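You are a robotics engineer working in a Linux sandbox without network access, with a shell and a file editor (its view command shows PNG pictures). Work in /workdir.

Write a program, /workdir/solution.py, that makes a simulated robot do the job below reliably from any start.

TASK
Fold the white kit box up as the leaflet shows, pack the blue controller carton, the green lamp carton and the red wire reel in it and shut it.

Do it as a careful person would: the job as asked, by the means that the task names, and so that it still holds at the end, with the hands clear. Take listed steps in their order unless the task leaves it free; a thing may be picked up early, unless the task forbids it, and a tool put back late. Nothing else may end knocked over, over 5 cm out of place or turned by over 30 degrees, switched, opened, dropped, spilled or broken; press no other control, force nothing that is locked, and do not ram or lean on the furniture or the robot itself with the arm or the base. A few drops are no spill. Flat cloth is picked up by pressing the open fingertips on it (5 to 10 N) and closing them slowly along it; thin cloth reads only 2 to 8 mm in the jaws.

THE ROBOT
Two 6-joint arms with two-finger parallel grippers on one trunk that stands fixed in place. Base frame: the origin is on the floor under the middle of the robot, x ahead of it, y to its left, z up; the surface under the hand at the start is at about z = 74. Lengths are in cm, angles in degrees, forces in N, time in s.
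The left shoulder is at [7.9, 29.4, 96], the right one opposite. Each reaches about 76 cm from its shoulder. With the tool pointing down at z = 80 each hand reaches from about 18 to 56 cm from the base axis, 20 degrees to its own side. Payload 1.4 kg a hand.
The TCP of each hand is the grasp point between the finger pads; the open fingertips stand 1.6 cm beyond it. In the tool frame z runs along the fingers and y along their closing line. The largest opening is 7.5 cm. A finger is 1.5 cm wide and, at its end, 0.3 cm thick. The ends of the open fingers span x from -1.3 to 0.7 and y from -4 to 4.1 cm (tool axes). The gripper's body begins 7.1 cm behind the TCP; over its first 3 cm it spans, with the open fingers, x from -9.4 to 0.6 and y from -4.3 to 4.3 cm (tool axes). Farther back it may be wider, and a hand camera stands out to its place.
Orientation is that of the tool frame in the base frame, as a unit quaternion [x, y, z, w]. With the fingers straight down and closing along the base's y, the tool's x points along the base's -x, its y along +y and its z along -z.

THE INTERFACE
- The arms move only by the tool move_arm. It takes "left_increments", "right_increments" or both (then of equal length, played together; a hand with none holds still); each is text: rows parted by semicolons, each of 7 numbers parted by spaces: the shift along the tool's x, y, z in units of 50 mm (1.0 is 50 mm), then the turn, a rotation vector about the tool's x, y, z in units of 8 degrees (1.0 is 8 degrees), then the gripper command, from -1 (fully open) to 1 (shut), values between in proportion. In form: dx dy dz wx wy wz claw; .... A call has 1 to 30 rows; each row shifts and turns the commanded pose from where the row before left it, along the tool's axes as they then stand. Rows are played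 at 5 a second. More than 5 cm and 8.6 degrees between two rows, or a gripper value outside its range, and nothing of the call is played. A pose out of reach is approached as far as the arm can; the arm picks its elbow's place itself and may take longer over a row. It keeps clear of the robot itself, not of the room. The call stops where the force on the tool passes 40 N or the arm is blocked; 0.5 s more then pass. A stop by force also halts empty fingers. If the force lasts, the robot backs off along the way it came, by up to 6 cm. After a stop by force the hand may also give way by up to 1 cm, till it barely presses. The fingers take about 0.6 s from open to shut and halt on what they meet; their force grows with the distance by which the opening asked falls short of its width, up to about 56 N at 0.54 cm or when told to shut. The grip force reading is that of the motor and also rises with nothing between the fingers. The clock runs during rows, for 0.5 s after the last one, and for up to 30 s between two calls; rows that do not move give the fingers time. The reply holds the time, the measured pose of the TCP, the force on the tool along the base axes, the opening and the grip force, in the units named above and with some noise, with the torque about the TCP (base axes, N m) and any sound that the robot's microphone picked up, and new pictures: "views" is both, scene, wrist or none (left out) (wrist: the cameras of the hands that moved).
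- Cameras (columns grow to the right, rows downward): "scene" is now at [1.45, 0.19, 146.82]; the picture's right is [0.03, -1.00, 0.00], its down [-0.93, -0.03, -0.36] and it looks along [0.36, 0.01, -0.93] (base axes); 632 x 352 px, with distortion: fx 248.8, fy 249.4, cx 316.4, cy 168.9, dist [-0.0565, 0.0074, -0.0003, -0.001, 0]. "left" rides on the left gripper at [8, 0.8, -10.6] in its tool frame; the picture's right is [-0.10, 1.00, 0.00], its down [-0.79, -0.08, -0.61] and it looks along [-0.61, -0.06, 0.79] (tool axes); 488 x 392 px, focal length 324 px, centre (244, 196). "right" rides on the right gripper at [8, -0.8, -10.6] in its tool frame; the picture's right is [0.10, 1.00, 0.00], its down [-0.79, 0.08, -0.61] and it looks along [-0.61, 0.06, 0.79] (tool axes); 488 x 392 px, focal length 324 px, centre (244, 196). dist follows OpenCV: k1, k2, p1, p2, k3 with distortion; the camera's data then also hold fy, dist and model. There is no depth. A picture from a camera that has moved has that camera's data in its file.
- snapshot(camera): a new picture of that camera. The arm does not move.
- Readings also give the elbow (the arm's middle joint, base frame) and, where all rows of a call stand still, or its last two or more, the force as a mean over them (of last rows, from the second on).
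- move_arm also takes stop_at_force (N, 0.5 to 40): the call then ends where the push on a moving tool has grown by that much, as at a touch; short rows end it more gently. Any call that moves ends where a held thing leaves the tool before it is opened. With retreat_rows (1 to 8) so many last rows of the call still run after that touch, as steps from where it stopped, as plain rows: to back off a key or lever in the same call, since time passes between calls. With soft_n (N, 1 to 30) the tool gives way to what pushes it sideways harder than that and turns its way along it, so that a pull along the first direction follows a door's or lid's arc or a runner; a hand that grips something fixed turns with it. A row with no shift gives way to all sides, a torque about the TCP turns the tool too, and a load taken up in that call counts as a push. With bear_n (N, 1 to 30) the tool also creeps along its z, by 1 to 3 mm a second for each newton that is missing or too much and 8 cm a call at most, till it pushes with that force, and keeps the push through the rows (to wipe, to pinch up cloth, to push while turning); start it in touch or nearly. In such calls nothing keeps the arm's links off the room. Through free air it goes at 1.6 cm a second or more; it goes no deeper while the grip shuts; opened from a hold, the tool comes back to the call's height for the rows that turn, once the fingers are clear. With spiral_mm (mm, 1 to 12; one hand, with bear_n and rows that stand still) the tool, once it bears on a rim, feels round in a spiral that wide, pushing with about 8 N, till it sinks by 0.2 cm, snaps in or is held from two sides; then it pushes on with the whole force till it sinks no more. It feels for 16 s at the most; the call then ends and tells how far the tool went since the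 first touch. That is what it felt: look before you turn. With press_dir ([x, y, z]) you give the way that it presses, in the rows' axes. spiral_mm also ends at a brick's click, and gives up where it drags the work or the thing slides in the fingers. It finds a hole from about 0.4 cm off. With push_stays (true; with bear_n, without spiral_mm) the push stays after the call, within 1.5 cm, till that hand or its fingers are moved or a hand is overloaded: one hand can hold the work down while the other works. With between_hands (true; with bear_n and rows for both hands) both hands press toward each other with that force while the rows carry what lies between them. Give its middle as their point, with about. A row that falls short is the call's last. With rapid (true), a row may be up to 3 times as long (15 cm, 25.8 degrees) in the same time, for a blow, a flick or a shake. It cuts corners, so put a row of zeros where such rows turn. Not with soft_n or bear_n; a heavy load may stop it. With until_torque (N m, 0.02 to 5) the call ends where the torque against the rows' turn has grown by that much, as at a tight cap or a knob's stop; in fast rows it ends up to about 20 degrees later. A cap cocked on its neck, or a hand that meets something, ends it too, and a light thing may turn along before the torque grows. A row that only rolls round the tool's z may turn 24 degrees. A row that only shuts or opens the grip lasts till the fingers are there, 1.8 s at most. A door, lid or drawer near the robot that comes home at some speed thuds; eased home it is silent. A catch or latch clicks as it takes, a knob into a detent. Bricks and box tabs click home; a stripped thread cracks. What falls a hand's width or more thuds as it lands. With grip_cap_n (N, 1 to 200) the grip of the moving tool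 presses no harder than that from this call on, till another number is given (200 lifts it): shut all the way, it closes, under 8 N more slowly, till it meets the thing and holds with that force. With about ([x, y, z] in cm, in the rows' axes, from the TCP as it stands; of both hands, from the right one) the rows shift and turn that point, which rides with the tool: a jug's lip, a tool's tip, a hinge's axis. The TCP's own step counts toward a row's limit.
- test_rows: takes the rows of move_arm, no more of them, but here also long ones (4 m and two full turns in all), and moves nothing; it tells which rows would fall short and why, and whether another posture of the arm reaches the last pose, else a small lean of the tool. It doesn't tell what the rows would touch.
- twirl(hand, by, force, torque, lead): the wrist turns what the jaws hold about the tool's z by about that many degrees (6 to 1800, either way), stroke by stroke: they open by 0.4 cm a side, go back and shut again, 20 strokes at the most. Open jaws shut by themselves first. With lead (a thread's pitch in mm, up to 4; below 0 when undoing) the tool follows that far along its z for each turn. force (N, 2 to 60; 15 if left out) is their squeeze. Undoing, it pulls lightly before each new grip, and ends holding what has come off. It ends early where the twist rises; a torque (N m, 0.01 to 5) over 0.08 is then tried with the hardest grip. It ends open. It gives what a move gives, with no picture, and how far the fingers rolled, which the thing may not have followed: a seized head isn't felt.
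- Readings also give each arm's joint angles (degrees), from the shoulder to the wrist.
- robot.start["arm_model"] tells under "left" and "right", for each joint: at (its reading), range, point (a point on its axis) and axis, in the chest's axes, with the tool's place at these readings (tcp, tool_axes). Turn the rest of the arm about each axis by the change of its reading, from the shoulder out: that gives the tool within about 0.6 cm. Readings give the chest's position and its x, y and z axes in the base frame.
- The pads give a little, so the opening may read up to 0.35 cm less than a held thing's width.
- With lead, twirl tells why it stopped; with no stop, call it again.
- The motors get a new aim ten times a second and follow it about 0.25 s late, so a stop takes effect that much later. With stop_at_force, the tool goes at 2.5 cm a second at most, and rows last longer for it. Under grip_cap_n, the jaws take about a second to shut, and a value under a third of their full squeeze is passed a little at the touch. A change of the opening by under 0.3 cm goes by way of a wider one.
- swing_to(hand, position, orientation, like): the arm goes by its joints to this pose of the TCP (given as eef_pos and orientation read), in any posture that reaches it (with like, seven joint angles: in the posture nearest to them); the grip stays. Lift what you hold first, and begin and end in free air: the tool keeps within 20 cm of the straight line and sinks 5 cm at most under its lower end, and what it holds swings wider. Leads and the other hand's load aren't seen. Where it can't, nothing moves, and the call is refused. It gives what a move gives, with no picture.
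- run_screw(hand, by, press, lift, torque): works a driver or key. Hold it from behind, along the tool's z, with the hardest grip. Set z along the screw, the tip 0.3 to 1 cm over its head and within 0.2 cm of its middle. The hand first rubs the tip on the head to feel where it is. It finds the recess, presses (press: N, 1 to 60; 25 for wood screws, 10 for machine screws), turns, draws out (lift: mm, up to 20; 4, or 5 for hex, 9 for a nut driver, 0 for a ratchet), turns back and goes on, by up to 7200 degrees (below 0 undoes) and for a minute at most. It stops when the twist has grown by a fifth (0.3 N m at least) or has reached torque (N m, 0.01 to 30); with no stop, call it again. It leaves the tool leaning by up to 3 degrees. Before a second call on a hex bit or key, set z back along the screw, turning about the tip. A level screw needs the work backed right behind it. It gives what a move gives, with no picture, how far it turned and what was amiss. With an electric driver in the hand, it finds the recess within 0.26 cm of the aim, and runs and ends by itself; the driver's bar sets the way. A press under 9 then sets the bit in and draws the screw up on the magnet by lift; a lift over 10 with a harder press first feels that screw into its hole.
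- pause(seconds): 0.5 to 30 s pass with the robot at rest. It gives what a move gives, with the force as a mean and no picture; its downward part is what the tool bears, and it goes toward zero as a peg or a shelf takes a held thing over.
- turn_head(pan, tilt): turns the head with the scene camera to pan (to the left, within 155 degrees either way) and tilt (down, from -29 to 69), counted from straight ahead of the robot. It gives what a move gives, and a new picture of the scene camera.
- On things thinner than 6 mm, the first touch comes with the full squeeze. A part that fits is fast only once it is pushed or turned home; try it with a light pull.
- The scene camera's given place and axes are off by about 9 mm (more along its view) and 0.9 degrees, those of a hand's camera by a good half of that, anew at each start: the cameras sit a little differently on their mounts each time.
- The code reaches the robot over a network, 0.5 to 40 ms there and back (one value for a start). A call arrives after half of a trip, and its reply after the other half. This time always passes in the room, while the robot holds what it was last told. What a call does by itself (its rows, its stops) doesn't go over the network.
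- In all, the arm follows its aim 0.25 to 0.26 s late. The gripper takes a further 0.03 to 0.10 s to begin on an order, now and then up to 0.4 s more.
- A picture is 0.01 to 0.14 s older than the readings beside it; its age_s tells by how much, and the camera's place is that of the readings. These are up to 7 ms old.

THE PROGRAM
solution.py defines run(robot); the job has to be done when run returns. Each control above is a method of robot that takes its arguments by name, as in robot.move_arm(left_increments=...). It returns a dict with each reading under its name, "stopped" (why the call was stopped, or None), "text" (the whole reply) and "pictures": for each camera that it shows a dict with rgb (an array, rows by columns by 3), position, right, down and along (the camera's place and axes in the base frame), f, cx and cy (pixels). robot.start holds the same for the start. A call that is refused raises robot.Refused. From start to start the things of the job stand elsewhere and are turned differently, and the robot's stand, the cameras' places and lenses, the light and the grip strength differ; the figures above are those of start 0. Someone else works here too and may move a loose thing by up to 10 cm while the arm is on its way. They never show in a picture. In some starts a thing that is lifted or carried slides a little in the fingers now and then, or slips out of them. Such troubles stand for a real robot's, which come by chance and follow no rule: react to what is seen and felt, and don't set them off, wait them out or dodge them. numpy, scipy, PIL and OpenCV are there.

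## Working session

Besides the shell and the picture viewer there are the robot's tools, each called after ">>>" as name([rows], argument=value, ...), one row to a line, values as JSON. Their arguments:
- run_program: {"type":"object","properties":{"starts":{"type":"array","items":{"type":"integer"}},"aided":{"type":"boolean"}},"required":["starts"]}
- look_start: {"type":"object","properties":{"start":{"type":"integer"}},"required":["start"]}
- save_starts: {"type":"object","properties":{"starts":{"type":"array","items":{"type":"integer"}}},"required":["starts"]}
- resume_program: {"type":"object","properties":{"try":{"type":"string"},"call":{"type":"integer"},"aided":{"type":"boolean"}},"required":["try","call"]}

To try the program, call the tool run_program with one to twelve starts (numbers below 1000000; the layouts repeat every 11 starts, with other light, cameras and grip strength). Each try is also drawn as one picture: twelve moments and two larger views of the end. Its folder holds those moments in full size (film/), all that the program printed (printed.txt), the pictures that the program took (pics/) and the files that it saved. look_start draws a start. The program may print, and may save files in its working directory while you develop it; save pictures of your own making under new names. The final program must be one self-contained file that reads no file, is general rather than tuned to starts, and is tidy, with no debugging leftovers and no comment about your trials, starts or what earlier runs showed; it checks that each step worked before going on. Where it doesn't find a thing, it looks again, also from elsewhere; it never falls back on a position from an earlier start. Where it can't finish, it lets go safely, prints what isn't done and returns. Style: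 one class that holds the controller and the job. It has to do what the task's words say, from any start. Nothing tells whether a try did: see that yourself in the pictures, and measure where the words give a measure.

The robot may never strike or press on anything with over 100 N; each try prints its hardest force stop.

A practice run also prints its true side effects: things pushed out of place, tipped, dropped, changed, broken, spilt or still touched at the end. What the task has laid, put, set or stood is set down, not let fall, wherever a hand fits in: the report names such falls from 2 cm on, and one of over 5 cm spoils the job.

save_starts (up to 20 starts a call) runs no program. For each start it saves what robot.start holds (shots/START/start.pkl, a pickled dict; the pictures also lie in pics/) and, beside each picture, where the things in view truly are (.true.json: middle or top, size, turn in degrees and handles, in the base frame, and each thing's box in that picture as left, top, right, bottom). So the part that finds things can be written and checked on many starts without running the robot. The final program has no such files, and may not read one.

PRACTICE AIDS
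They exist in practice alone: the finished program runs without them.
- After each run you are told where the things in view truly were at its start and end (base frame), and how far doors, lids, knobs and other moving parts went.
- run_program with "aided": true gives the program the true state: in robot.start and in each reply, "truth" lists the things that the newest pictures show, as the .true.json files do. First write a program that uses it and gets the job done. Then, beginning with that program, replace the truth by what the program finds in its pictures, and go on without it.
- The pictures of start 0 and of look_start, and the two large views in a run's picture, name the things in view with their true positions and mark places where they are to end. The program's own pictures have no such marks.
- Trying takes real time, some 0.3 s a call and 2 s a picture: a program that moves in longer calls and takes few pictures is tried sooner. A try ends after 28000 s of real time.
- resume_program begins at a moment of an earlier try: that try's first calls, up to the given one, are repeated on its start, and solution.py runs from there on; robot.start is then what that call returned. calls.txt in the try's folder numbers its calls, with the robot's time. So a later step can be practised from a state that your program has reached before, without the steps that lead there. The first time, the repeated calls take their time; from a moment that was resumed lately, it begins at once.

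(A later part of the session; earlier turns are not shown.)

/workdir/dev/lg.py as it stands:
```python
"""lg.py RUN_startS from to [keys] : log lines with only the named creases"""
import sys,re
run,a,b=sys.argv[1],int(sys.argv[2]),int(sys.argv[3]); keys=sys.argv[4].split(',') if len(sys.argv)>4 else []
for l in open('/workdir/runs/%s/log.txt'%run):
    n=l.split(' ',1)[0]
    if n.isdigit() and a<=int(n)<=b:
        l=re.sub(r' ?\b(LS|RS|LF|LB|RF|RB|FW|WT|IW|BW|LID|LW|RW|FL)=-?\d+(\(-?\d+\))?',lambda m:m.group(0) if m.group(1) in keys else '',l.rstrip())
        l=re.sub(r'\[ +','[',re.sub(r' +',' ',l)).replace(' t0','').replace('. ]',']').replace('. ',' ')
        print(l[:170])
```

```bash
cd /workdir && cut -c1-700 runs/082_start57/log.txt
```

```text
887 resumed (np.float64(0.05977725364273302), '/workdir/runs/081_start57/ck0887.key')
887 {'stopped': None, 'text': "right hand would fall short: row 1 (row 1: the arm would meet the robot's body; short by 0.7 cm and 0.0 degrees; no clear posture reaches the last pose from here; it does with the tool turned by [-11.0, 10.0, 0.0] degrees about the base axes)", 'right hand would fall short': "row 1 (row 1: the arm would meet the robot's body; short by 0.7 cm and 0.0 degrees; no clear posture reaches the last pose from here; it does with the tool turned by [-11.0, 10.0, 0.0] degrees about the base axes)", 'truth': [{'name': 'white kit box', 'centre': [35.5, 1.8, 74.1], 'size': [17.3, 13.3, 0.3], 'yaw': 179.0, 'tilt': 0, 'foot_top_z': [74.0, 74.3]}, {'name': 'blue controller cart
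887 18.7 -35.3 0  | 0 right hand would fall short: row 1 (row 1: the arm would meet the robot's body; short by 0.7 cm and 0.0 degrees; no clear posture reaches the last pos | 0 right hand would fall short: row 1 (row 1: the arm would meet the robot's body; short by 5.8 cm and 25.0 degrees; no clear posture reaches the last po | 0 right hand would fall short: row 1 (row 1: the arm would meet the robot's body; short by 5.4 cm and 24.0 degrees; no clear posture reaches the last po
887 18.7 -35.3 15  | 0 every row is in reach | 3 right hand would fall short: row 1 (row 1: the arm would meet the robot's body; short by 3.8 cm and 17.0 degrees; no clear posture reaches the last po | 3 right hand would fall short: row 1 (row 1: the arm would meet the robot's body; short by 3.3 cm and 15.0 degrees; no clear posture reaches the last po
887 18.7 -35.3 30  | 3 every row is in reach | 3 right hand would fall short: row 1 (row 1: the arm would meet the robot's body; short by 3.0 cm and 13.0 degrees; no clear posture reaches the last po | 3 right hand would fall short: row 1 (row 1: the arm would meet the robot's body; short by 2.2 cm and 10.0 degrees; no clear posture reaches the last po
887 18.7 -35.3 45  | 3 every row is in reach | 3 right hand would fall short: row 1 (row 1: the arm would meet the robot's body; short by 1.9 cm and 9.0 degrees; no clear posture reaches the last pos | 3 right hand would fall short: row 1 (row 1: the arm would meet the robot's body; short by 1.0 cm and 5.0 degrees; no clear posture reaches the last pos
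887 18.5 -28 0  | 0 right hand would fall short: row 1 (row 1: the arm would meet the robot's body; short by 6.7 cm and 0.0 degrees; no clear posture reaches the last pos | 0 right hand would fall short: row 1 (row 1: the arm would meet the robot's body; short by 5.8 cm and 25.0 degrees; no clear posture reaches the last po | 0 right hand would fall short: row 1 (row 1: the arm would meet the robot's body; short by 5.4 cm and 23.0 degrees; no clear posture reaches the last po
887 18.5 -28 15  | 0 every row is in reach | 3 right hand would fall short: row 1 (row 1: the arm would meet the robot's body; short by 4.0 cm and 17.0 degrees; no clear posture reaches the last po | 3 right hand would fall short: row 1 (row 1: the arm would meet the robot's body; short by 3.5 cm and 16.0 degrees; no clear posture reaches the last po
887 18.5 -28 30  | 3 every row is in reach | 3 right hand would fall short: row 1 (row 1: the arm would meet the robot's body; short by 3.1 cm and 14.0 degrees; no clear posture reaches the last po | 3 right hand would fall short: row 1 (row 1: the arm would meet the robot's body; short by 2.4 cm and 11.0 degrees; no clear posture reaches the last po
887 18.5 -28 45  | 3 every row is in reach | 3 right hand would fall short: row 1 (row 1: the arm would meet the robot's body; short by 2.2 cm and 10.0 degrees; no clear posture reaches the last po | 3 right hand would fall short: row 1 (row 1: the arm would meet the robot's body; short by 1.4 cm and 7.0 degrees; no clear posture reaches the last pos
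887 18.5 -20 0  | 0 every row is in reach | 0 right hand would fall short: row 1 (row 1: the arm would meet the robot's body; short by 6.4 cm and 24.0 degrees; no clear posture reaches the last po | 0 right hand would fall short: row 1 (row 1: the arm would meet the robot's body; short by 6.2 cm and 23.0 degrees; no clear posture reaches the last po
887 18.5 -20 15  | 0 every row is in reach | 3 right hand would fall short: row 1 (row 1: the arm would meet the robot's body; short by 4.3 cm and 17.0 degrees; no clear posture reaches the last po | 3 right hand would fall short: row 1 (row 1: the arm would meet the robot's body; short by 4.0 cm and 16.0 degrees; no clear posture reaches the last po
887 18.5 -20 30  | 3 every row is in reach | 3 right hand would fall short: row 1 (row 1: the arm would meet the robot's body; short by 3.3 cm and 13.0 degrees; no clear posture reaches the last po | 3 right hand would fall short: row 1 (row 1: the arm would meet the robot's body; short by 2.4 cm and 10.0 degrees; no clear posture reaches the last po
887 18.5 -20 45  | 3 noik | 3 right hand would fall short: row 1 (row 1: the arm would meet the robot's body; short by 2.4 cm and 10.0 degrees; no clear posture reaches the last po | 3 noik
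887 18.5 -8 0  | 0 every row is in reach | 0 noik | 0 right hand would fall short: row 1 (row 1: the arm would meet the robot's body; short by 8.4 cm and 23.0 degrees; no clear posture reaches the last po
887 18.5 -8 15  | 0 every row is in reach | 0 noik | 3 right hand would fall short: row 1 (row 1: the arm would meet the robot's body; short by 5.4 cm and 16.0 degrees; no clear posture reaches the last po
887 18.5 -8 30  | 3 every row is in reach | 0 noik | 3 right hand would fall short: row 1 (row 1: the arm would meet the robot's body; short by 3.5 cm and 11.0 degrees; no clear posture reaches the last po
887 18.5 -8 45  | 3 noik | 0 noik | 3 noik
888 start [-0.06  0.23 -0.17] [ 0.1  0.2 -0.9] 1366.1
890 desync [-1.51  1.16 -0.12] [-2.   0.1 -0.2] 1368.9
891 clock: 1369.6
left_eef_pos: [30.54, 31.62, 92.94]
left_orientation: [-0.024, 0.999, -0.015, -0.044]
left_ft_force: [2.0, -0.3, -0.6]
left_torque: [0.02, -0.03, 0.0]
left_width: 6.02
left_grasp_force: 0.1
left_joint angles: [-4.5, 9.8, 0.0, 106.6, 68.7, 88.6, -1.7]
left_elbow: [12.48, 30.5, 122.0]
right_eef_pos: [31.57, -32.03, 92.63]
right_orientation: [-0.005, 1.0, -0.028, -0.009]
right_ft_force: [-1.7, 0.4, -1.5]
right_torque: [-0.02, 0.02, -0.01]
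right_width: 0.0
right_grasp_force: 35.8
right_joint angles: [-2.0, 8.3, 0.0, 108.3, 64.3, 93.3, -2.6]
right_elbow: [11.81, -30.21, 122.11]
chest 
892 swung [-0.   -0.05 -0.05] [-0.4 -0.2 -0.3] 1371.1
894 moved [ 0.07 -0.13  0.1 ] [-0.3 -0.3 -0.3] 1373.5
896 moved [-0.06 -0.19  0.08] [-0.3  0.5 -0.5] 1376.0
898 moved [-0.15 -0.13 -0.  ] [-0.2  0.6  0.3] 1378.4
900 moved [-0.15  0.11 -0.04] [-0.3  0.3 -0.6] 1380.8
902 moved [ 0.01  0.07 -0.11] [-0.3 -0.2 -0.6] 1383.2
904 moved [-0.24  0.1   0.18] [-0.3 -0.1 -0.5] 1385.6
```

```bash
cd /workdir
python3 dev/lg.py 081_start56 846 950 | grep -v hardest | grep -vE "retire/travel|back_off" | cut -c1-140;  python3 dev/lg.py 081_start53 755 790 | grep -v hardest | grep -vE "retire/travel|back_off"| cut -c1-140
```

```text
846 pick/settle r[6.4 40 3] F[0 -1 1] w7.5 B36.5,1.7,179
847 pick/settle r[6.3 40 2.8] F[3 0 0] w7.5 B36.5,1.7,179
848 pack/pick r[6.3 39.9 0.5] F[-1 0 2] w7.5 B36.5,1.7,179
849 pick/grip r[6.2 39.9 0.4] F[0 1 1] w3.7 B36.5,1.7,179
850 pack/travel r[2.9 -2.4 7] F[3 4 1] w3.7 B36.5,1.7,179
853 look r 0.73 box [35.6 2 -181.4] err [-0.9 0.3 -0.4]
855 item gree r [32.5 4.5 0.1] err [-1.1 0.4 0.1]
856 pack/settle r[2.9 -2.3 7] F[2 3 0] w3.7 B36.5,1.7,179
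857 pack/settle r[3.2 -1.9 6.6] F[-3 -4 -1] w3.7 B36.5,1.7,179
858 pack/release r[3.1 -1.9 1.1] F[0 -1 1] w3.7 B36.5,1.7,179
859 release/grip r[3 -1.8 1] F[2 1 0] w4.6 B36.5,1.7,179
860 pack/release r[2.9 -2 8] F[0 0 -1] w4.6 B36.5,1.7,179
862 item gree r [32.7 3.9 178.6] err [-0.7 0.3 -0.4]
864 MARK 11 pack the green lamp carton clock 1398.8 real 1578
865 look 0.83 box [35.5 2 -181] err [-1 0.3 0]
866 item red s None
868 item red r [37.9 -37.7 0] err [-0.8 0.3 0]
869 pick/travel r[-2.9 39.9 6.7] F[2 -1 0] w7.5 B36.5,1.7,179
871 item red r [37.8 -37.7 0] err [-0.9 0.3 0]
872 pick/settle r[-2.9 39.8 3.1] F[0 0 2] w7.5 B36.5,1.7,179
873 pick/settle r[-3 39.8 2.8] F[1 1 1] w7.5 B36.5,1.7,179
874 pack/pick r[-2.8 39.7 0.5] F[1 0 1] w7.5 B36.5,1.7,179
875 pick/grip r[-2.9 39.6 0.5] F[0 0 2] w4.7 B36.5,1.7,179
876 pack/travel r[3.2 2.5 7] F[3 3 0] w4.7 B36.5,1.7,179
879 look r 0.59 box [35.5 2 -180.8] err [-1 0.3 0.2]
881 item red r [32 -0.3 0] err [-1 -0.1 0]
882 pack/settle r[3.4 2.6 6.9] F[-1 -2 0] w4.7 B36.5,1.7,179
883 ! stopped in row 7 (right hand): the force on the tool changed by as much as was asked; the commanded pose now lies on the row's line, a
883 pack/release r[3.6 3.2 1.8] F[-1 -1 4] w4.7 B36.5,1.7,179
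883 TROUBLE something is in the way of the item ['pack', 'release']
883 <lambda> r[3.6 3.2 1.8] F[-1 -1 4] w4.7 B36.5,1.7,179
884 put_back/travel r[-2.6 39.7 2.1] F[0 1 2] w4.5 B36.5,1.7,179
885 ! stopped in row 2 (right hand): the held thing left the tool; the commanded pose is now the measured one
885 put_back/release r[-2.7 39.7 1.8] F[-2 0 -1] w3.1 B36.5,1.7,179
886 put_back/release r[-2.6 39.7 1.2] F[0 0 12] w1.7 B36.5,1.7,179
887 put_back/release r[-2.6 39.7 1.2] F[-2 1 14] w0.2 B36.5,1.7,179
888 release/grip r[-2.6 39.6 1.2] F[1 0 14] w1.1 B36.5,1.7,179
889 put_back/release r[-3.1 39.7 7.8] F[-1 0 -2] w1.1 B36.5,1.7,179
894 look 0.83 box [35.5 2.1 -180.9] err [-1 0.4 0.1]
895 item red s None
897 item red r [37.8 -38 0] err [-0.7 0.5 0]
898 pick/travel r[-2.8 39.9 6.8] F[0 0 1] w7.5 B36.5,1.7,179
900 item red r [37.6 -38.2 0] err [-0.9 0.3 0]
901 pick/settle r[-2.5 40.1 3.1] F[1 0 2] w7.5 B36.5,1.7,179
902 pick/settle r[-2.6 40.2 2.8] F[2 -1 1] w7.5 B36.5,1.7,179
903 pack/pick r[-2.6 40.3 0.5] F[0 0 1] w7.5 B36.5,1.7,179
904 pick/grip r[-2.7 40.3 0.3] F[2 0 0] w4.7 B36.5,1.7,179
905 pack/travel r[3.5 2.5 7.1] F[2 2 0] w4.7 B36.5,1.7,179
908 look r 0.69 box [35.5 2.1 -180.9] err [-1 0.4 0.1]
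910 item red r [31.9 -0.6 0] err [-0.9 -0.3 0]
911 pack/settle r[3.4 2.4 7] F[3 3 0] w4.7 B36.5,1.7,179
912 ! stopped in row 7 (right hand): the force on the tool changed by as much as was asked; the commanded pose now lies on the row's line, a
912 pack/release r[3.6 3.2 2.2] F[0 1 4] w4.7 B36.5,1.7,179
912 TROUBLE something is in the way of the item ['pack', 'release']
912 <lambda> r[3.6 3.2 2.2] F[0 1 4] w4.7 B36.5,1.7,179
913 put_back/travel r[-2.5 40.2 2.1] F[2 -1 1] w4.7 B36.5,1.7,179
914 put_back/release r[-2.7 40.2 0.7] F[-1 1 5] w4.7 B36.5,1.7,179
915 release/grip r[-2.6 40.3 0.6] F[1 0 1] w5.6 B36.5,1.7,179
916 put_back/release r[-2.9 40.3 7.6] F[-1 0 -1] w5.6 B36.5,1.7,179
921 look 0.82 box [35.5 2.1 -180.9] err [-1 0.4 0.1]
922 item red s None
924 item red r [37.6 -38.4 0] err [-1 0.3 0]
925 pick/travel r[-2.8 40.5 6.5] F[1 0 1] w7.5 B36.5,1.7,179
927 item red r [37.7 -38.3 0] err [-0.9 0.4 0]
928 pick/settle r[-2.9 40.4 2.7] F[1 0 1] w7.5 B36.5,1.7,179
929 pack/pick r[-2.9 40.5 0.5] F[0 0 2] w7.5 B36.5,1.7,179
930 pick/grip r[-3 40.4 0.3] F[1 0 1] w4.7 B36.5,1.7,179
931 pack/travel r[3.3 2.7 6.9] F[2 3 0] w4.7 B36.5,1.7,179
934 look r 0.70 box [35.5 2.1 -180.8] err [-1 0.4 0.2]
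936 item red r [32 -0.6 0] err [-0.9 0.1 0]
937 pack/settle r[3.3 2.7 6.9] F[2 4 -1] w4.7 B36.5,1.7,179
938 pack/release r[3.4 2.7 1] F[1 0 1] w4.7 B36.5,1.7,179
939 release/grip r[3.5 2.6 0.9] F[0 -1 1] w5.6 B36.5,1.7,179
940 pack/release r[3.3 2.4 7.9] F[1 0 -2] w5.6 B36.5,1.7,179
942 item red r [31.9 -0.3 0] err [-1 0.4 0]
944 MARK 12 pack the red wire reel clock 1514.6 real 1704
945 look 0.84 box [35.5 2.1 -180.8] err [-1 0.4 0.2]
946 look 0.84 box [35.5 2.1 -180.8] err [-1 0.4 0.2]
947 approach/travel l[-3.4 1 8.9] F[0 0 2] w0.0 B36.5,1.7,179
950 look l 0.72 box [35.6 2.1 -181.1] err [-0.9 0.4 -0.1]
755 carry/grip r[-8.6 0.6 2.8] F[-1 0 2] w0.3 B50.5,0.8,92
756 station/carry r[0.8 5.8 3] F[-3 5 0] w0.3 B36.1,2.2,180 t1
757 carry/grip r[-9 0.7 3.1] F[0 0 1] w3.0 B36.1,2.2,180
758 station/carry r[-9 0.7 6.4] F[-1 -1 -2] w3.0 B36.1,2.2,180
760 look 0.89 box [35.8 1.4 -180.7] err [-0.3 -0.8 -0.7]
761 item blue s [28.8 37.7 1.9] err [0.3 -0.7 0.9]
761 item gree s [36.6 -38 2.1] err [-0.4 -0.7 1.1]
761 item red s [28.6 -37.8 0] err [-0.6 -0.6 0]
762 pick/travel l[7.6 -36 6.5] F[0 0 1] w7.5 B36.1,2.2,180
764 item blue l [29 38.1 0.8] err [0.5 -0.3 -0.2]
765 pick/settle l[7.4 -36.5 2.7] F[0 0 1] w7.5 B36.1,2.2,180
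766 pick/settle l[7.3 -36.6 2.7] F[2 1 0] w7.5 B36.1,2.2,180
767 ! stopped in row 1 (left hand): the force on the tool changed by as much as was asked; the commanded pose now lies on the row's line, as
767 pack/pick l[7.4 -36.6 1.5] F[-2 0 3] w7.5 B36.1,2.2,180
767 TROUBLE the left hand was stopped: stopped in row 1 (left hand): the force on the tool changed by as much as was asked; the commanded po
767 <lambda> l[7.4 -36.6 1.5] F[-2 0 3] w7.5 B36.1,2.2,180
772 look 0.89 box [35.9 1.4 -180.8] err [-0.2 -0.8 -0.8]
773 item blue s [31.8 32.2 1.2] err [0.2 -0.7 -0.8]
773 item gree s [36.6 -38 1.5] err [-0.4 -0.7 0.5]
773 item red s [28.7 -37.7 0] err [-0.5 -0.5 0]
774 pick/travel l[4.2 -30.8 6.6] F[0 1 1] w7.5 B36.1,2.2,180
776 item blue l [32 32.6 1.7] err [0.4 -0.3 -0.3]
777 pick/settle l[4.2 -31.1 2.9] F[0 0 1] w7.5 B36.1,2.2,180
778 pack/pick l[4.2 -31.1 0.6] F[0 0 1] w7.5 B36.1,2.2,180
779 pick/grip l[4 -31 0.5] F[1 -1 2] w5.1 B36.1,2.2,180
780 pack/travel l[-4 0.5 6.2] F[4 -3 -1] w5.1 B36.1,2.2,180
783 look l 0.72 box [35.9 1.4 -180.9] err [-0.2 -0.8 -0.9]
785 item blue l [39.9 1.3 91.4] err [0 -0.4 1.4]
786 pack/settle l[-4 0.8 6.3] F[3 -3 -1] w5.1 B36.1,2.2,180
787 pack/settle l[-4 0.6 6.4] F[2 -1 -1] w5.1 B36.1,2.2,180
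788 pack/release l[-4 0.4 0.9] F[0 1 2] w5.1 B36.1,2.2,180
789 release/grip l[-4.1 0.4 0.8] F[0 0 1] w6.0 B36.1,2.2,180
790 pack/release l[-4.3 0.6 7.7] F[0 1 -2] w6.0 B36.1,2.2,180
```

```bash
cd /workdir && cat dev/ed.py && grep -n "reachable(" src/*.py | cut -c1-190 && cat src/f_wall.py
```

```text
def sub(path, old, new, count=1):
    path='/workdir/'+path
    s=open(path).read(); assert old in s, (path, old[:80]); open(path,'w').write(s.replace(old,new,count))
def method(path, name, new):
    """replace a whole method (or top-level function) by new text"""
    import re
    path='/workdir/'+path
    s=open(path).read(); m=re.search(r'^( *)def %s\('%name,s,re.M); assert m,name
    ind=m.group(1); e=re.search(r'\n\n+(?=%s(def |@|# ---|class |[A-Z]))|\n*\Z'%ind,s[m.start():])
    open(path,'w').write(s[:m.start()]+new.strip('\n')+s[m.start()+e.start():])
src/b_motion.py:80:    def reachable(self, hand, poses, opening=0.0):
src/b_motion.py:227:                if self.reachable(hand, [(p - length * R[:, 2], R)]):
src/c_vision.py:192:                if self.reachable(hand, [goal]) and goal[0][0] < self.leaflet - 14:
src/d_items.py:60:                            and self.reachable(hand, [(p + z * Z, R) for z in (4.5, 0, 7.5)], OPEN) == 3):
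src/d_items.py:76:                if (self.reachable(hand, [(p + 6 * Z, R), (p, R), (p + length * way, R)]) == 3
src/d_items.py:141:                        and self.reachable(hand, [(p, axes), (p + 10.5 * Z, axes)]) == 2):
src/e_fold.py:12:            count = self.reachable(hand, path, 3)
src/e_fold.py:14:                count = min(count, self.reachable(hand, [(p + 6 * Z, R) for p, R in path], 3))
src/e_fold.py:213:        count, way = max((self.reachable(hand, [held(angle, way) for angle in angles]), -way) for way in (1, -1))
src/g_pack.py:21:            if self.reachable(hand, [(p + 7 * Z, axes), (p, axes)]) == 2:
    # ---------------------------------------------------------------- the double front wall

    def raise_wall(self, hand):
        """Stand the front wall up by the edge of the inner wall, and let it sink half way back."""
        hinge, out, along = self.crease('front wall')

        def arc(angle, radius=None):
            radius = radius or np.interp(angle, [0, 30, 100], [9.5, 9, 8.8])
            lean = np.interp(angle, [0, 40, 70, 100], [42, 38, 25, 15])
            return hinge + radius * raised(out, angle), tool(along, out, lean)

        self.slip_under(hand, 'inner wall', 1.1)
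        self.bend['front wall'], self.working = 42, {'front wall': (0, 70), 'inner wall': (0, 50)}
        self.go(hand, *[arc(angle) for angle in range(10, 101, 10)], step=0.7, angle=4, wait=3)
        self.go(hand, *[arc(angle) for angle in (85, 70, 55, 42)], arc(42, 12.5), step=1)
        self.go(hand, (hinge + 9 * out + 14 * Z, tool(along, out, 15)))
        self.look(hand)
        if self.bend['front wall'] < 25:
            raise Trouble('the front wall has not come up')

    def form_top(self, hand):
        """Crease the narrow wall top: grip down to the front wall, lower it and turn the hand up."""
        hinge, out, along = self.crease('front wall')

        def astride(angle, lean, back=0):
            inner = hinge + 4.3 * raised(out, angle) + CARD / 2 * raised(out, angle + 90)
            width = (hinge + 5.1 * raised(out, angle) - inner) @ raised(out, -lean) + CARD / 2
            R = tool(along, out, lean)
            return inner + width / 2 * raised(out, -lean) - back * R[:, 2], R

        rest = self.bend['front wall']
        lean = 83 - rest
        R = tool(along, out, lean)
        edge = hinge + 5.8 * raised(out, rest) + 4.85 * raised(out, rest + self.bend['inner wall'])
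        self.travel({hand: (edge - 3 * R[:, 2], R, 5.5)}, height=11)
        fix = self.settle(hand, edge - 2 * R[:, 2], R)
        hinge += fix
        self.go(hand, (edge + fix + 1.5 * R[:, 2], R), (*astride(rest, lean), 3), step=1.2, wait=1)
        self.grip(hand, 0, 30)
        if self.width(hand) < 0.1:
            raise Trouble('the front wall is not between the fingers')
        self.working = {'front wall': (0, 70), 'wall top': (0, 75)}
        for angle, lean, force in ((30, lean, 5), (22, lean, 9), (15, 40, 10), (13, 28, 10), (12, 15, 10),
                                   (11, 2, 10), (10, -10, 10)):
            self.go(hand, self.pushing(hand, *astride(angle, lean), -force * Z), step=0.5, angle=3)
        self.call('pause', seconds=2)
        self.go(hand, astride(20, -5), astride(35, 0), step=0.7, angle=4)
        self.grip(hand, 3)
        self.bend.update({'front wall': 27, 'wall top': 45, 'inner wall': 17})
        self.go(hand, astride(42, -5, 3), astride(42, -10, 8), step=1.2)
        self.go(hand, (hinge + 9 * out + 14 * Z, tool(along, out, 15)))
        self.look(hand)
        if self.bend['wall top'] < 25:
            raise Trouble('the wall top is not creased')

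    def roll_over(self, hand, holder):
        """Stand the front wall up with the outer finger, and roll the inner wall in with the other."""
        hinge, out, along = self.crease('front wall')

        def standing(angle, width=OPEN, back=0):
            R = tool(along, out, 42)
            outer = hinge + 4.2 * raised(out, angle) - CARD / 2 * raised(out, angle + 90) - back * R[:, 2]
            push = 0.06 * angle * raised(out, angle + 90) * (angle > rest)
            return (*self.pushing(hand, outer - width / 2 * raised(out, -42), R, push, outer), width)

        def hook(roll):
            inner = (hinge + 5.1 * Z + 0.7 * raised(out, 90 + np.interp(roll, [60, 120, 180], [45, 85, 90]))
                     + np.interp(roll, [90, 180], [3.3, 3.9]) * raised(out, 90 + roll) + CARD / 2 * raised(out, roll))
            lean = np.interp(roll, [70, 90, 150], [42, 25, 0])
            width = ((hinge - inner) @ out + CARD / 2) / cos(lean)
            push = np.interp(roll, [70, 140], [-5, 0]) * out
            return (*self.pushing(hand, inner + width / 2 * raised(out, -lean), tool(along, out, lean), push), width)

        rest = min(self.bend['front wall'] - 5, 20)
        p, R = hinge + 12 * out + 13 * Z, tool(along, out, 42)
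        self.travel({hand: (p, R, OPEN)}, height=13)
        hinge += self.settle(hand, *standing(rest, back=7)[:2])
        self.go(hand, *[standing(angle) for angle in np.linspace(rest, 90, 7)], step=1, wait=1)
        self.go(hand, *[standing(90, width) for width in (7, 6.5, 6, 5.5, 5)])
        self.bend.update({'front wall': 48, 'wall top': 48, 'inner wall': 30})
        self.working = {'front wall': (0, 97), 'inner wall': (12, 70)}
        for roll in range(70, 181, 10):
            self.go(hand, hook(roll), step=0.6, angle=5, grip_cap_n=30)
            if roll < 150 and self.force(hand)[2] > 18:
                raise Trouble('an ear is in the way of the inner wall')
            if roll == 130:
                self.lift_off(holder)
        self.grip(hand, 0, 30)
        for _ in range(8):
            if self.force(hand)[2] < 1.5 or self.width(hand) < 1.1:
                break
            p, R = self.aim(hand)
            self.go(hand, (p + 0.3 * Z, R), wait=3)
        self.grip(hand, 0, 45)
        self.bend['inner wall'] = 55

    def latch(self, hand):
        """Press the clamped double wall down and rock it inward till its tabs are home in the floor."""
        _, out, along = self.crease('front wall')
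        p = self.pose(hand)[0]

        def rock(lean, force, opening=0):
            R = tool(along, out, lean)
            with suppress(Trouble):  # at the end of the wrist's range
                self.move({hand: [(*self.pushing(hand, p + 3 * (Z + R[:, 2]), R, -force * Z), opening)]}, wait=1)

        for lean in (*range(0, -25, -4), -12, 0, *range(-8, -29, -4)):
            rock(lean, 18)
            if self.heard.count('click') >= 2:
                break
        for lean in np.linspace(lean, max(lean - 16, -36), 5)[1:]:
            rock(lean, 18)
        self.call('pause', seconds=2)
        rock(lean + 4, 6)
        rock(lean + 10, 0, 4.5)
        self.go(hand, (p, tool(along)))
        self.grip(hand, OPEN)
        self.go(hand, (p + 4.5 * Z, tool(along)), step=1)
        self.go(hand, (p + 11 * Z, tool(along)))
        if 'click' not in self.heard:
            raise Trouble('the tabs have not clicked into the floor')
        self.bend.update({'front wall': 90, 'wall top': 86, 'inner wall': 94})
        self.working = {'front wall': (0, 97)}
        self.call('pause', seconds=4)
        self.look(hand, moved=1)
        if self.bend['front wall'] < 75:
            self.bend.update({'wall top': 48, 'inner wall': 55})
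            raise Trouble('the front wall has sprung open')
        self.bend.update({'front wall': 90, 'left front ear': 90, 'right front ear': 90})

    def fold_front(self):
        hand, holder = 'left', 'right'
        self.station(LID_TO_RIGHT, 3)
        flat = self.bend['front wall'] < 25 and self.bend['wall top'] < 25
        for enough in (13, 13, 10, 10):
            if flat and self.bend['inner wall'] < enough:
                self.pinch(hand, 'inner wall')
        self.retire(hand)
        self.hold(holder, (0, 0.4, CARD), 24, 29)
        if flat:
            self.raise_wall(hand)
        if self.bend['wall top'] < 25:
            self.form_top(hand)
        if self.bend['front wall'] < 75:
            self.heard = ''
        self.roll_over(hand, holder)
        self.latch(hand)
        self.retire(hand)
```

```bash
cd /workdir && cat src/h_lid.py
```

```text
    # ---------------------------------------------------------------- the lid

    def lift_lid(self, hand):
        """Lift the lid by a wing, which breaks the back wall's crease, and let it sink back."""
        hinge, out = self.at(0, 6.65, CARD / 2), self.way(Y)

        def wing(angle):
            inward = turn(raised(out, angle), -8)  # so that the wing is left leaning in, not out
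            p = hinge + self.way(8.2 * X) + 11.5 * raised(out, angle) + inward @ (1.7 * raised(out, angle + 90))
            return p, inward @ tool(out)

        p, R = wing(self.bend['back wall'])
        self.travel({hand: (p - 4.5 * R[:, 2], R, 3.5)}, height=9)
        self.go(hand, (p + self.settle(hand, p - 3.3 * R[:, 2], R), R), stop_at_force=12)
        self.working['back wall'] = 0, 97
        self.grip(hand, 0, 12)
        self.go(hand, *[wing(angle) for angle in np.linspace(self.bend['back wall'], 58, 8)],
                step=1.2, holding=True)
        self.call('pause', seconds=1.5)
        self.bend['back wall'] = 20
        self.go(hand, *[wing(angle) for angle in np.linspace(58, 24, 4)], step=1.2)
        self.grip(hand, 3)
        p, R = wing(24)
        self.go(hand, (p - 4.5 * R[:, 2], R), (self.at(6, 24, 16), tool(out + self.way(X), out, 20)))
        self.look(hand)

    def on_lid(self, angle, push=0.0):
        """The pose and the force of the open hand, one fingertip on the lid that stands at this angle.

        From 144 degrees on, the other fingertip backs the back wall against a push on the flap.
        """
        out = self.way(Y)
        normal, lean = raised(out, angle + 90), min(44, 188 - angle)
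        tip = (self.at(0, 6.65, CARD / 2) + 5.1 * raised(out, min(angle, 90))
               + np.interp(angle, [110, 134, 144, 182], [7.5, 6.2, 6.7, 7.3]) * raised(out, angle) - 0.2 * normal)
        force = (19 / 7 if angle > 90 else 19 / 12) * normal
        force -= max(0, push + force @ out) * out
        return tip + OPEN / 2 * raised(out, -lean), tool(self.way(X), out, lean), force

    def on_flap(self, angle, bend):
        """The pose and the force of a fingertip that keeps the flap bent, clear of the front wall."""
        out = self.way(Y)
        corner = self.at(0, 6.65, 5.25) + 12.25 * raised(out, angle)
        radius, normal = min(3.0, corner[2] - TABLE - 6.4), raised(out, angle + bend + 90)
        p = corner + radius * raised(out, angle + bend) - 0.35 * normal
        return p, tool(self.way(X), -out, 35), 0.3 * max(0, bend - 58) / radius * normal

    def swing_lid(self, hand):
        """Get under the lid, stand the back wall up and bring the lid over the box."""
        hinge, out = self.at(0, 6.65, CARD / 2), self.way(Y)
        R = tool(self.way(X), out, 42)

        def flank(angle, width=0):
            p = hinge + 17.15 * raised(out, angle) + 4 * R[:, 2] - (0.96 + width / 2) * raised(out, 138)
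            return p, R, width

        self.travel({hand: (self.at(0, 30, 12), R, 0)}, height=16, grip_cap_n=200)
        p = flank(18)[0]
        self.go(hand, (p + 5 * out, R), (p, R), step=2)
        self.bend.update({'back wall': 51, 'lid': 50})
        self.go(hand, *[flank(angle) for angle in (30, 40, 50, 58)],
                *[flank(58, width) for width in np.linspace(1, OPEN, 7)], step=1.2)
        self.lead[hand] = np.zeros(3)
        self.follow(hand, *[self.on_lid(angle) for angle in (70, 80, 90, 100, 112, 124, 134)])
        self.steer({hand: self.on_lid(143)}, 0.5, limit=15)

    def tuck(self, hand, pusher):
        """Bend the flap in with one hand, so that it passes inside the front wall as the lid comes down."""
        out = self.way(Y)
        p, R, _ = self.on_flap(148, 15)
        held, axes = self.pose(hand)
        self.go(hand, (held + 0.7 * Z, axes), (self.at(0, -11, 8), R), (self.at(0, -11, 13), R), step=1)
        self.lead[hand] = self.settle(hand, p, R)
        for angle, bend in ((148, 50), (148, 65), (148, 80), (148, 92), (149, 102), (152, 105), (156, 105),
                            (160, 104), (165, 102)):
            goal = self.on_flap(angle, bend)
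            self.steer({hand: goal, pusher: self.on_lid(angle, goal[2] @ out)}, 0.5, limit=15)
        p = self.pose(hand)[0]
        self.move({hand: [(p - 2 * out + 0.5 * Z, R), (self.at(0, -14, 11), R)],
                   pusher: [self.pushing(pusher, *self.on_lid(167))]}, step=1)

    def press_lid(self, hand):
        for angle in (172, 178, 185):
            self.steer({hand: self.on_lid(angle)}, 0.6, limit=17)
        self.call('pause', seconds=3)
        p, R = self.aim(hand)
        self.go(hand, (p + 0.5 * self.way(Y) + 5 * Z, R), step=1)

    def lid_angle(self):
        """The lid's angle from lying open, by a new look; once swung over, it is shut or sprung back."""
        if self.bend['back wall'] > 35:
            view, (x, y, _) = self.view('scene'), self.box
            around = grid(x - 9, x + 12, y - 14, y + 14, TABLE + ITEM_HEIGHT, 0.5)
            blue = resample(view, self.coloured(view, BLUE), around).sum() * 0.5 ** 2
            if blue < 0.55 * np.prod(ITEMS[BLUE]):  # the lid hides the carton
                self.bend.update({'back wall': 88, 'lid': 94, 'flap': 86})
            else:
                guesses = [{**self.bend, 'back wall': wall, 'lid': lid, 'flap': 62}
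                           for wall, lid in ((0, 0), (20, 0), (49, 5), (49, 22), (49, 38), (49, 55))]
                self.bend = max(guesses, key=lambda bend: self.search_box(view, range(-12, 13, 3), bend)[0])
            self.working = {'back wall': (0, 97), 'lid': (0, 100)}
        self.look()
        return self.bend['back wall'] + self.bend['lid']

    def shut_lid(self):
        hand, holder = 'right', 'left'
        angle = self.lid_angle()
        if angle < 160:
            self.station(PACKING, 4)
            if self.bend['back wall'] < 12:
                self.hold(holder, (PLACES[BLUE][0] + 0.8, 2, CARD + ITEM_HEIGHT), 18, 25)
                self.lift_lid(hand)
                self.lift_off(holder)
            if self.bend['back wall'] < 8:
                raise Trouble('the lid has not come up')
            self.hold(holder, (0, -6.3, 5.4), 26, 32, 4 * self.way(Y))
            self.swing_lid(hand)
            self.tuck(holder, hand)
        else:
            p, R, _ = self.on_lid(angle - 5)
            self.travel({hand: (p + 2 * Z, R, OPEN)}, height=12)
        self.press_lid(hand)
        self.retire(*HANDS)
        self.call('pause', seconds=10)
        if self.lid_angle() < 175:
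            raise Trouble('the lid does not stay shut')
```

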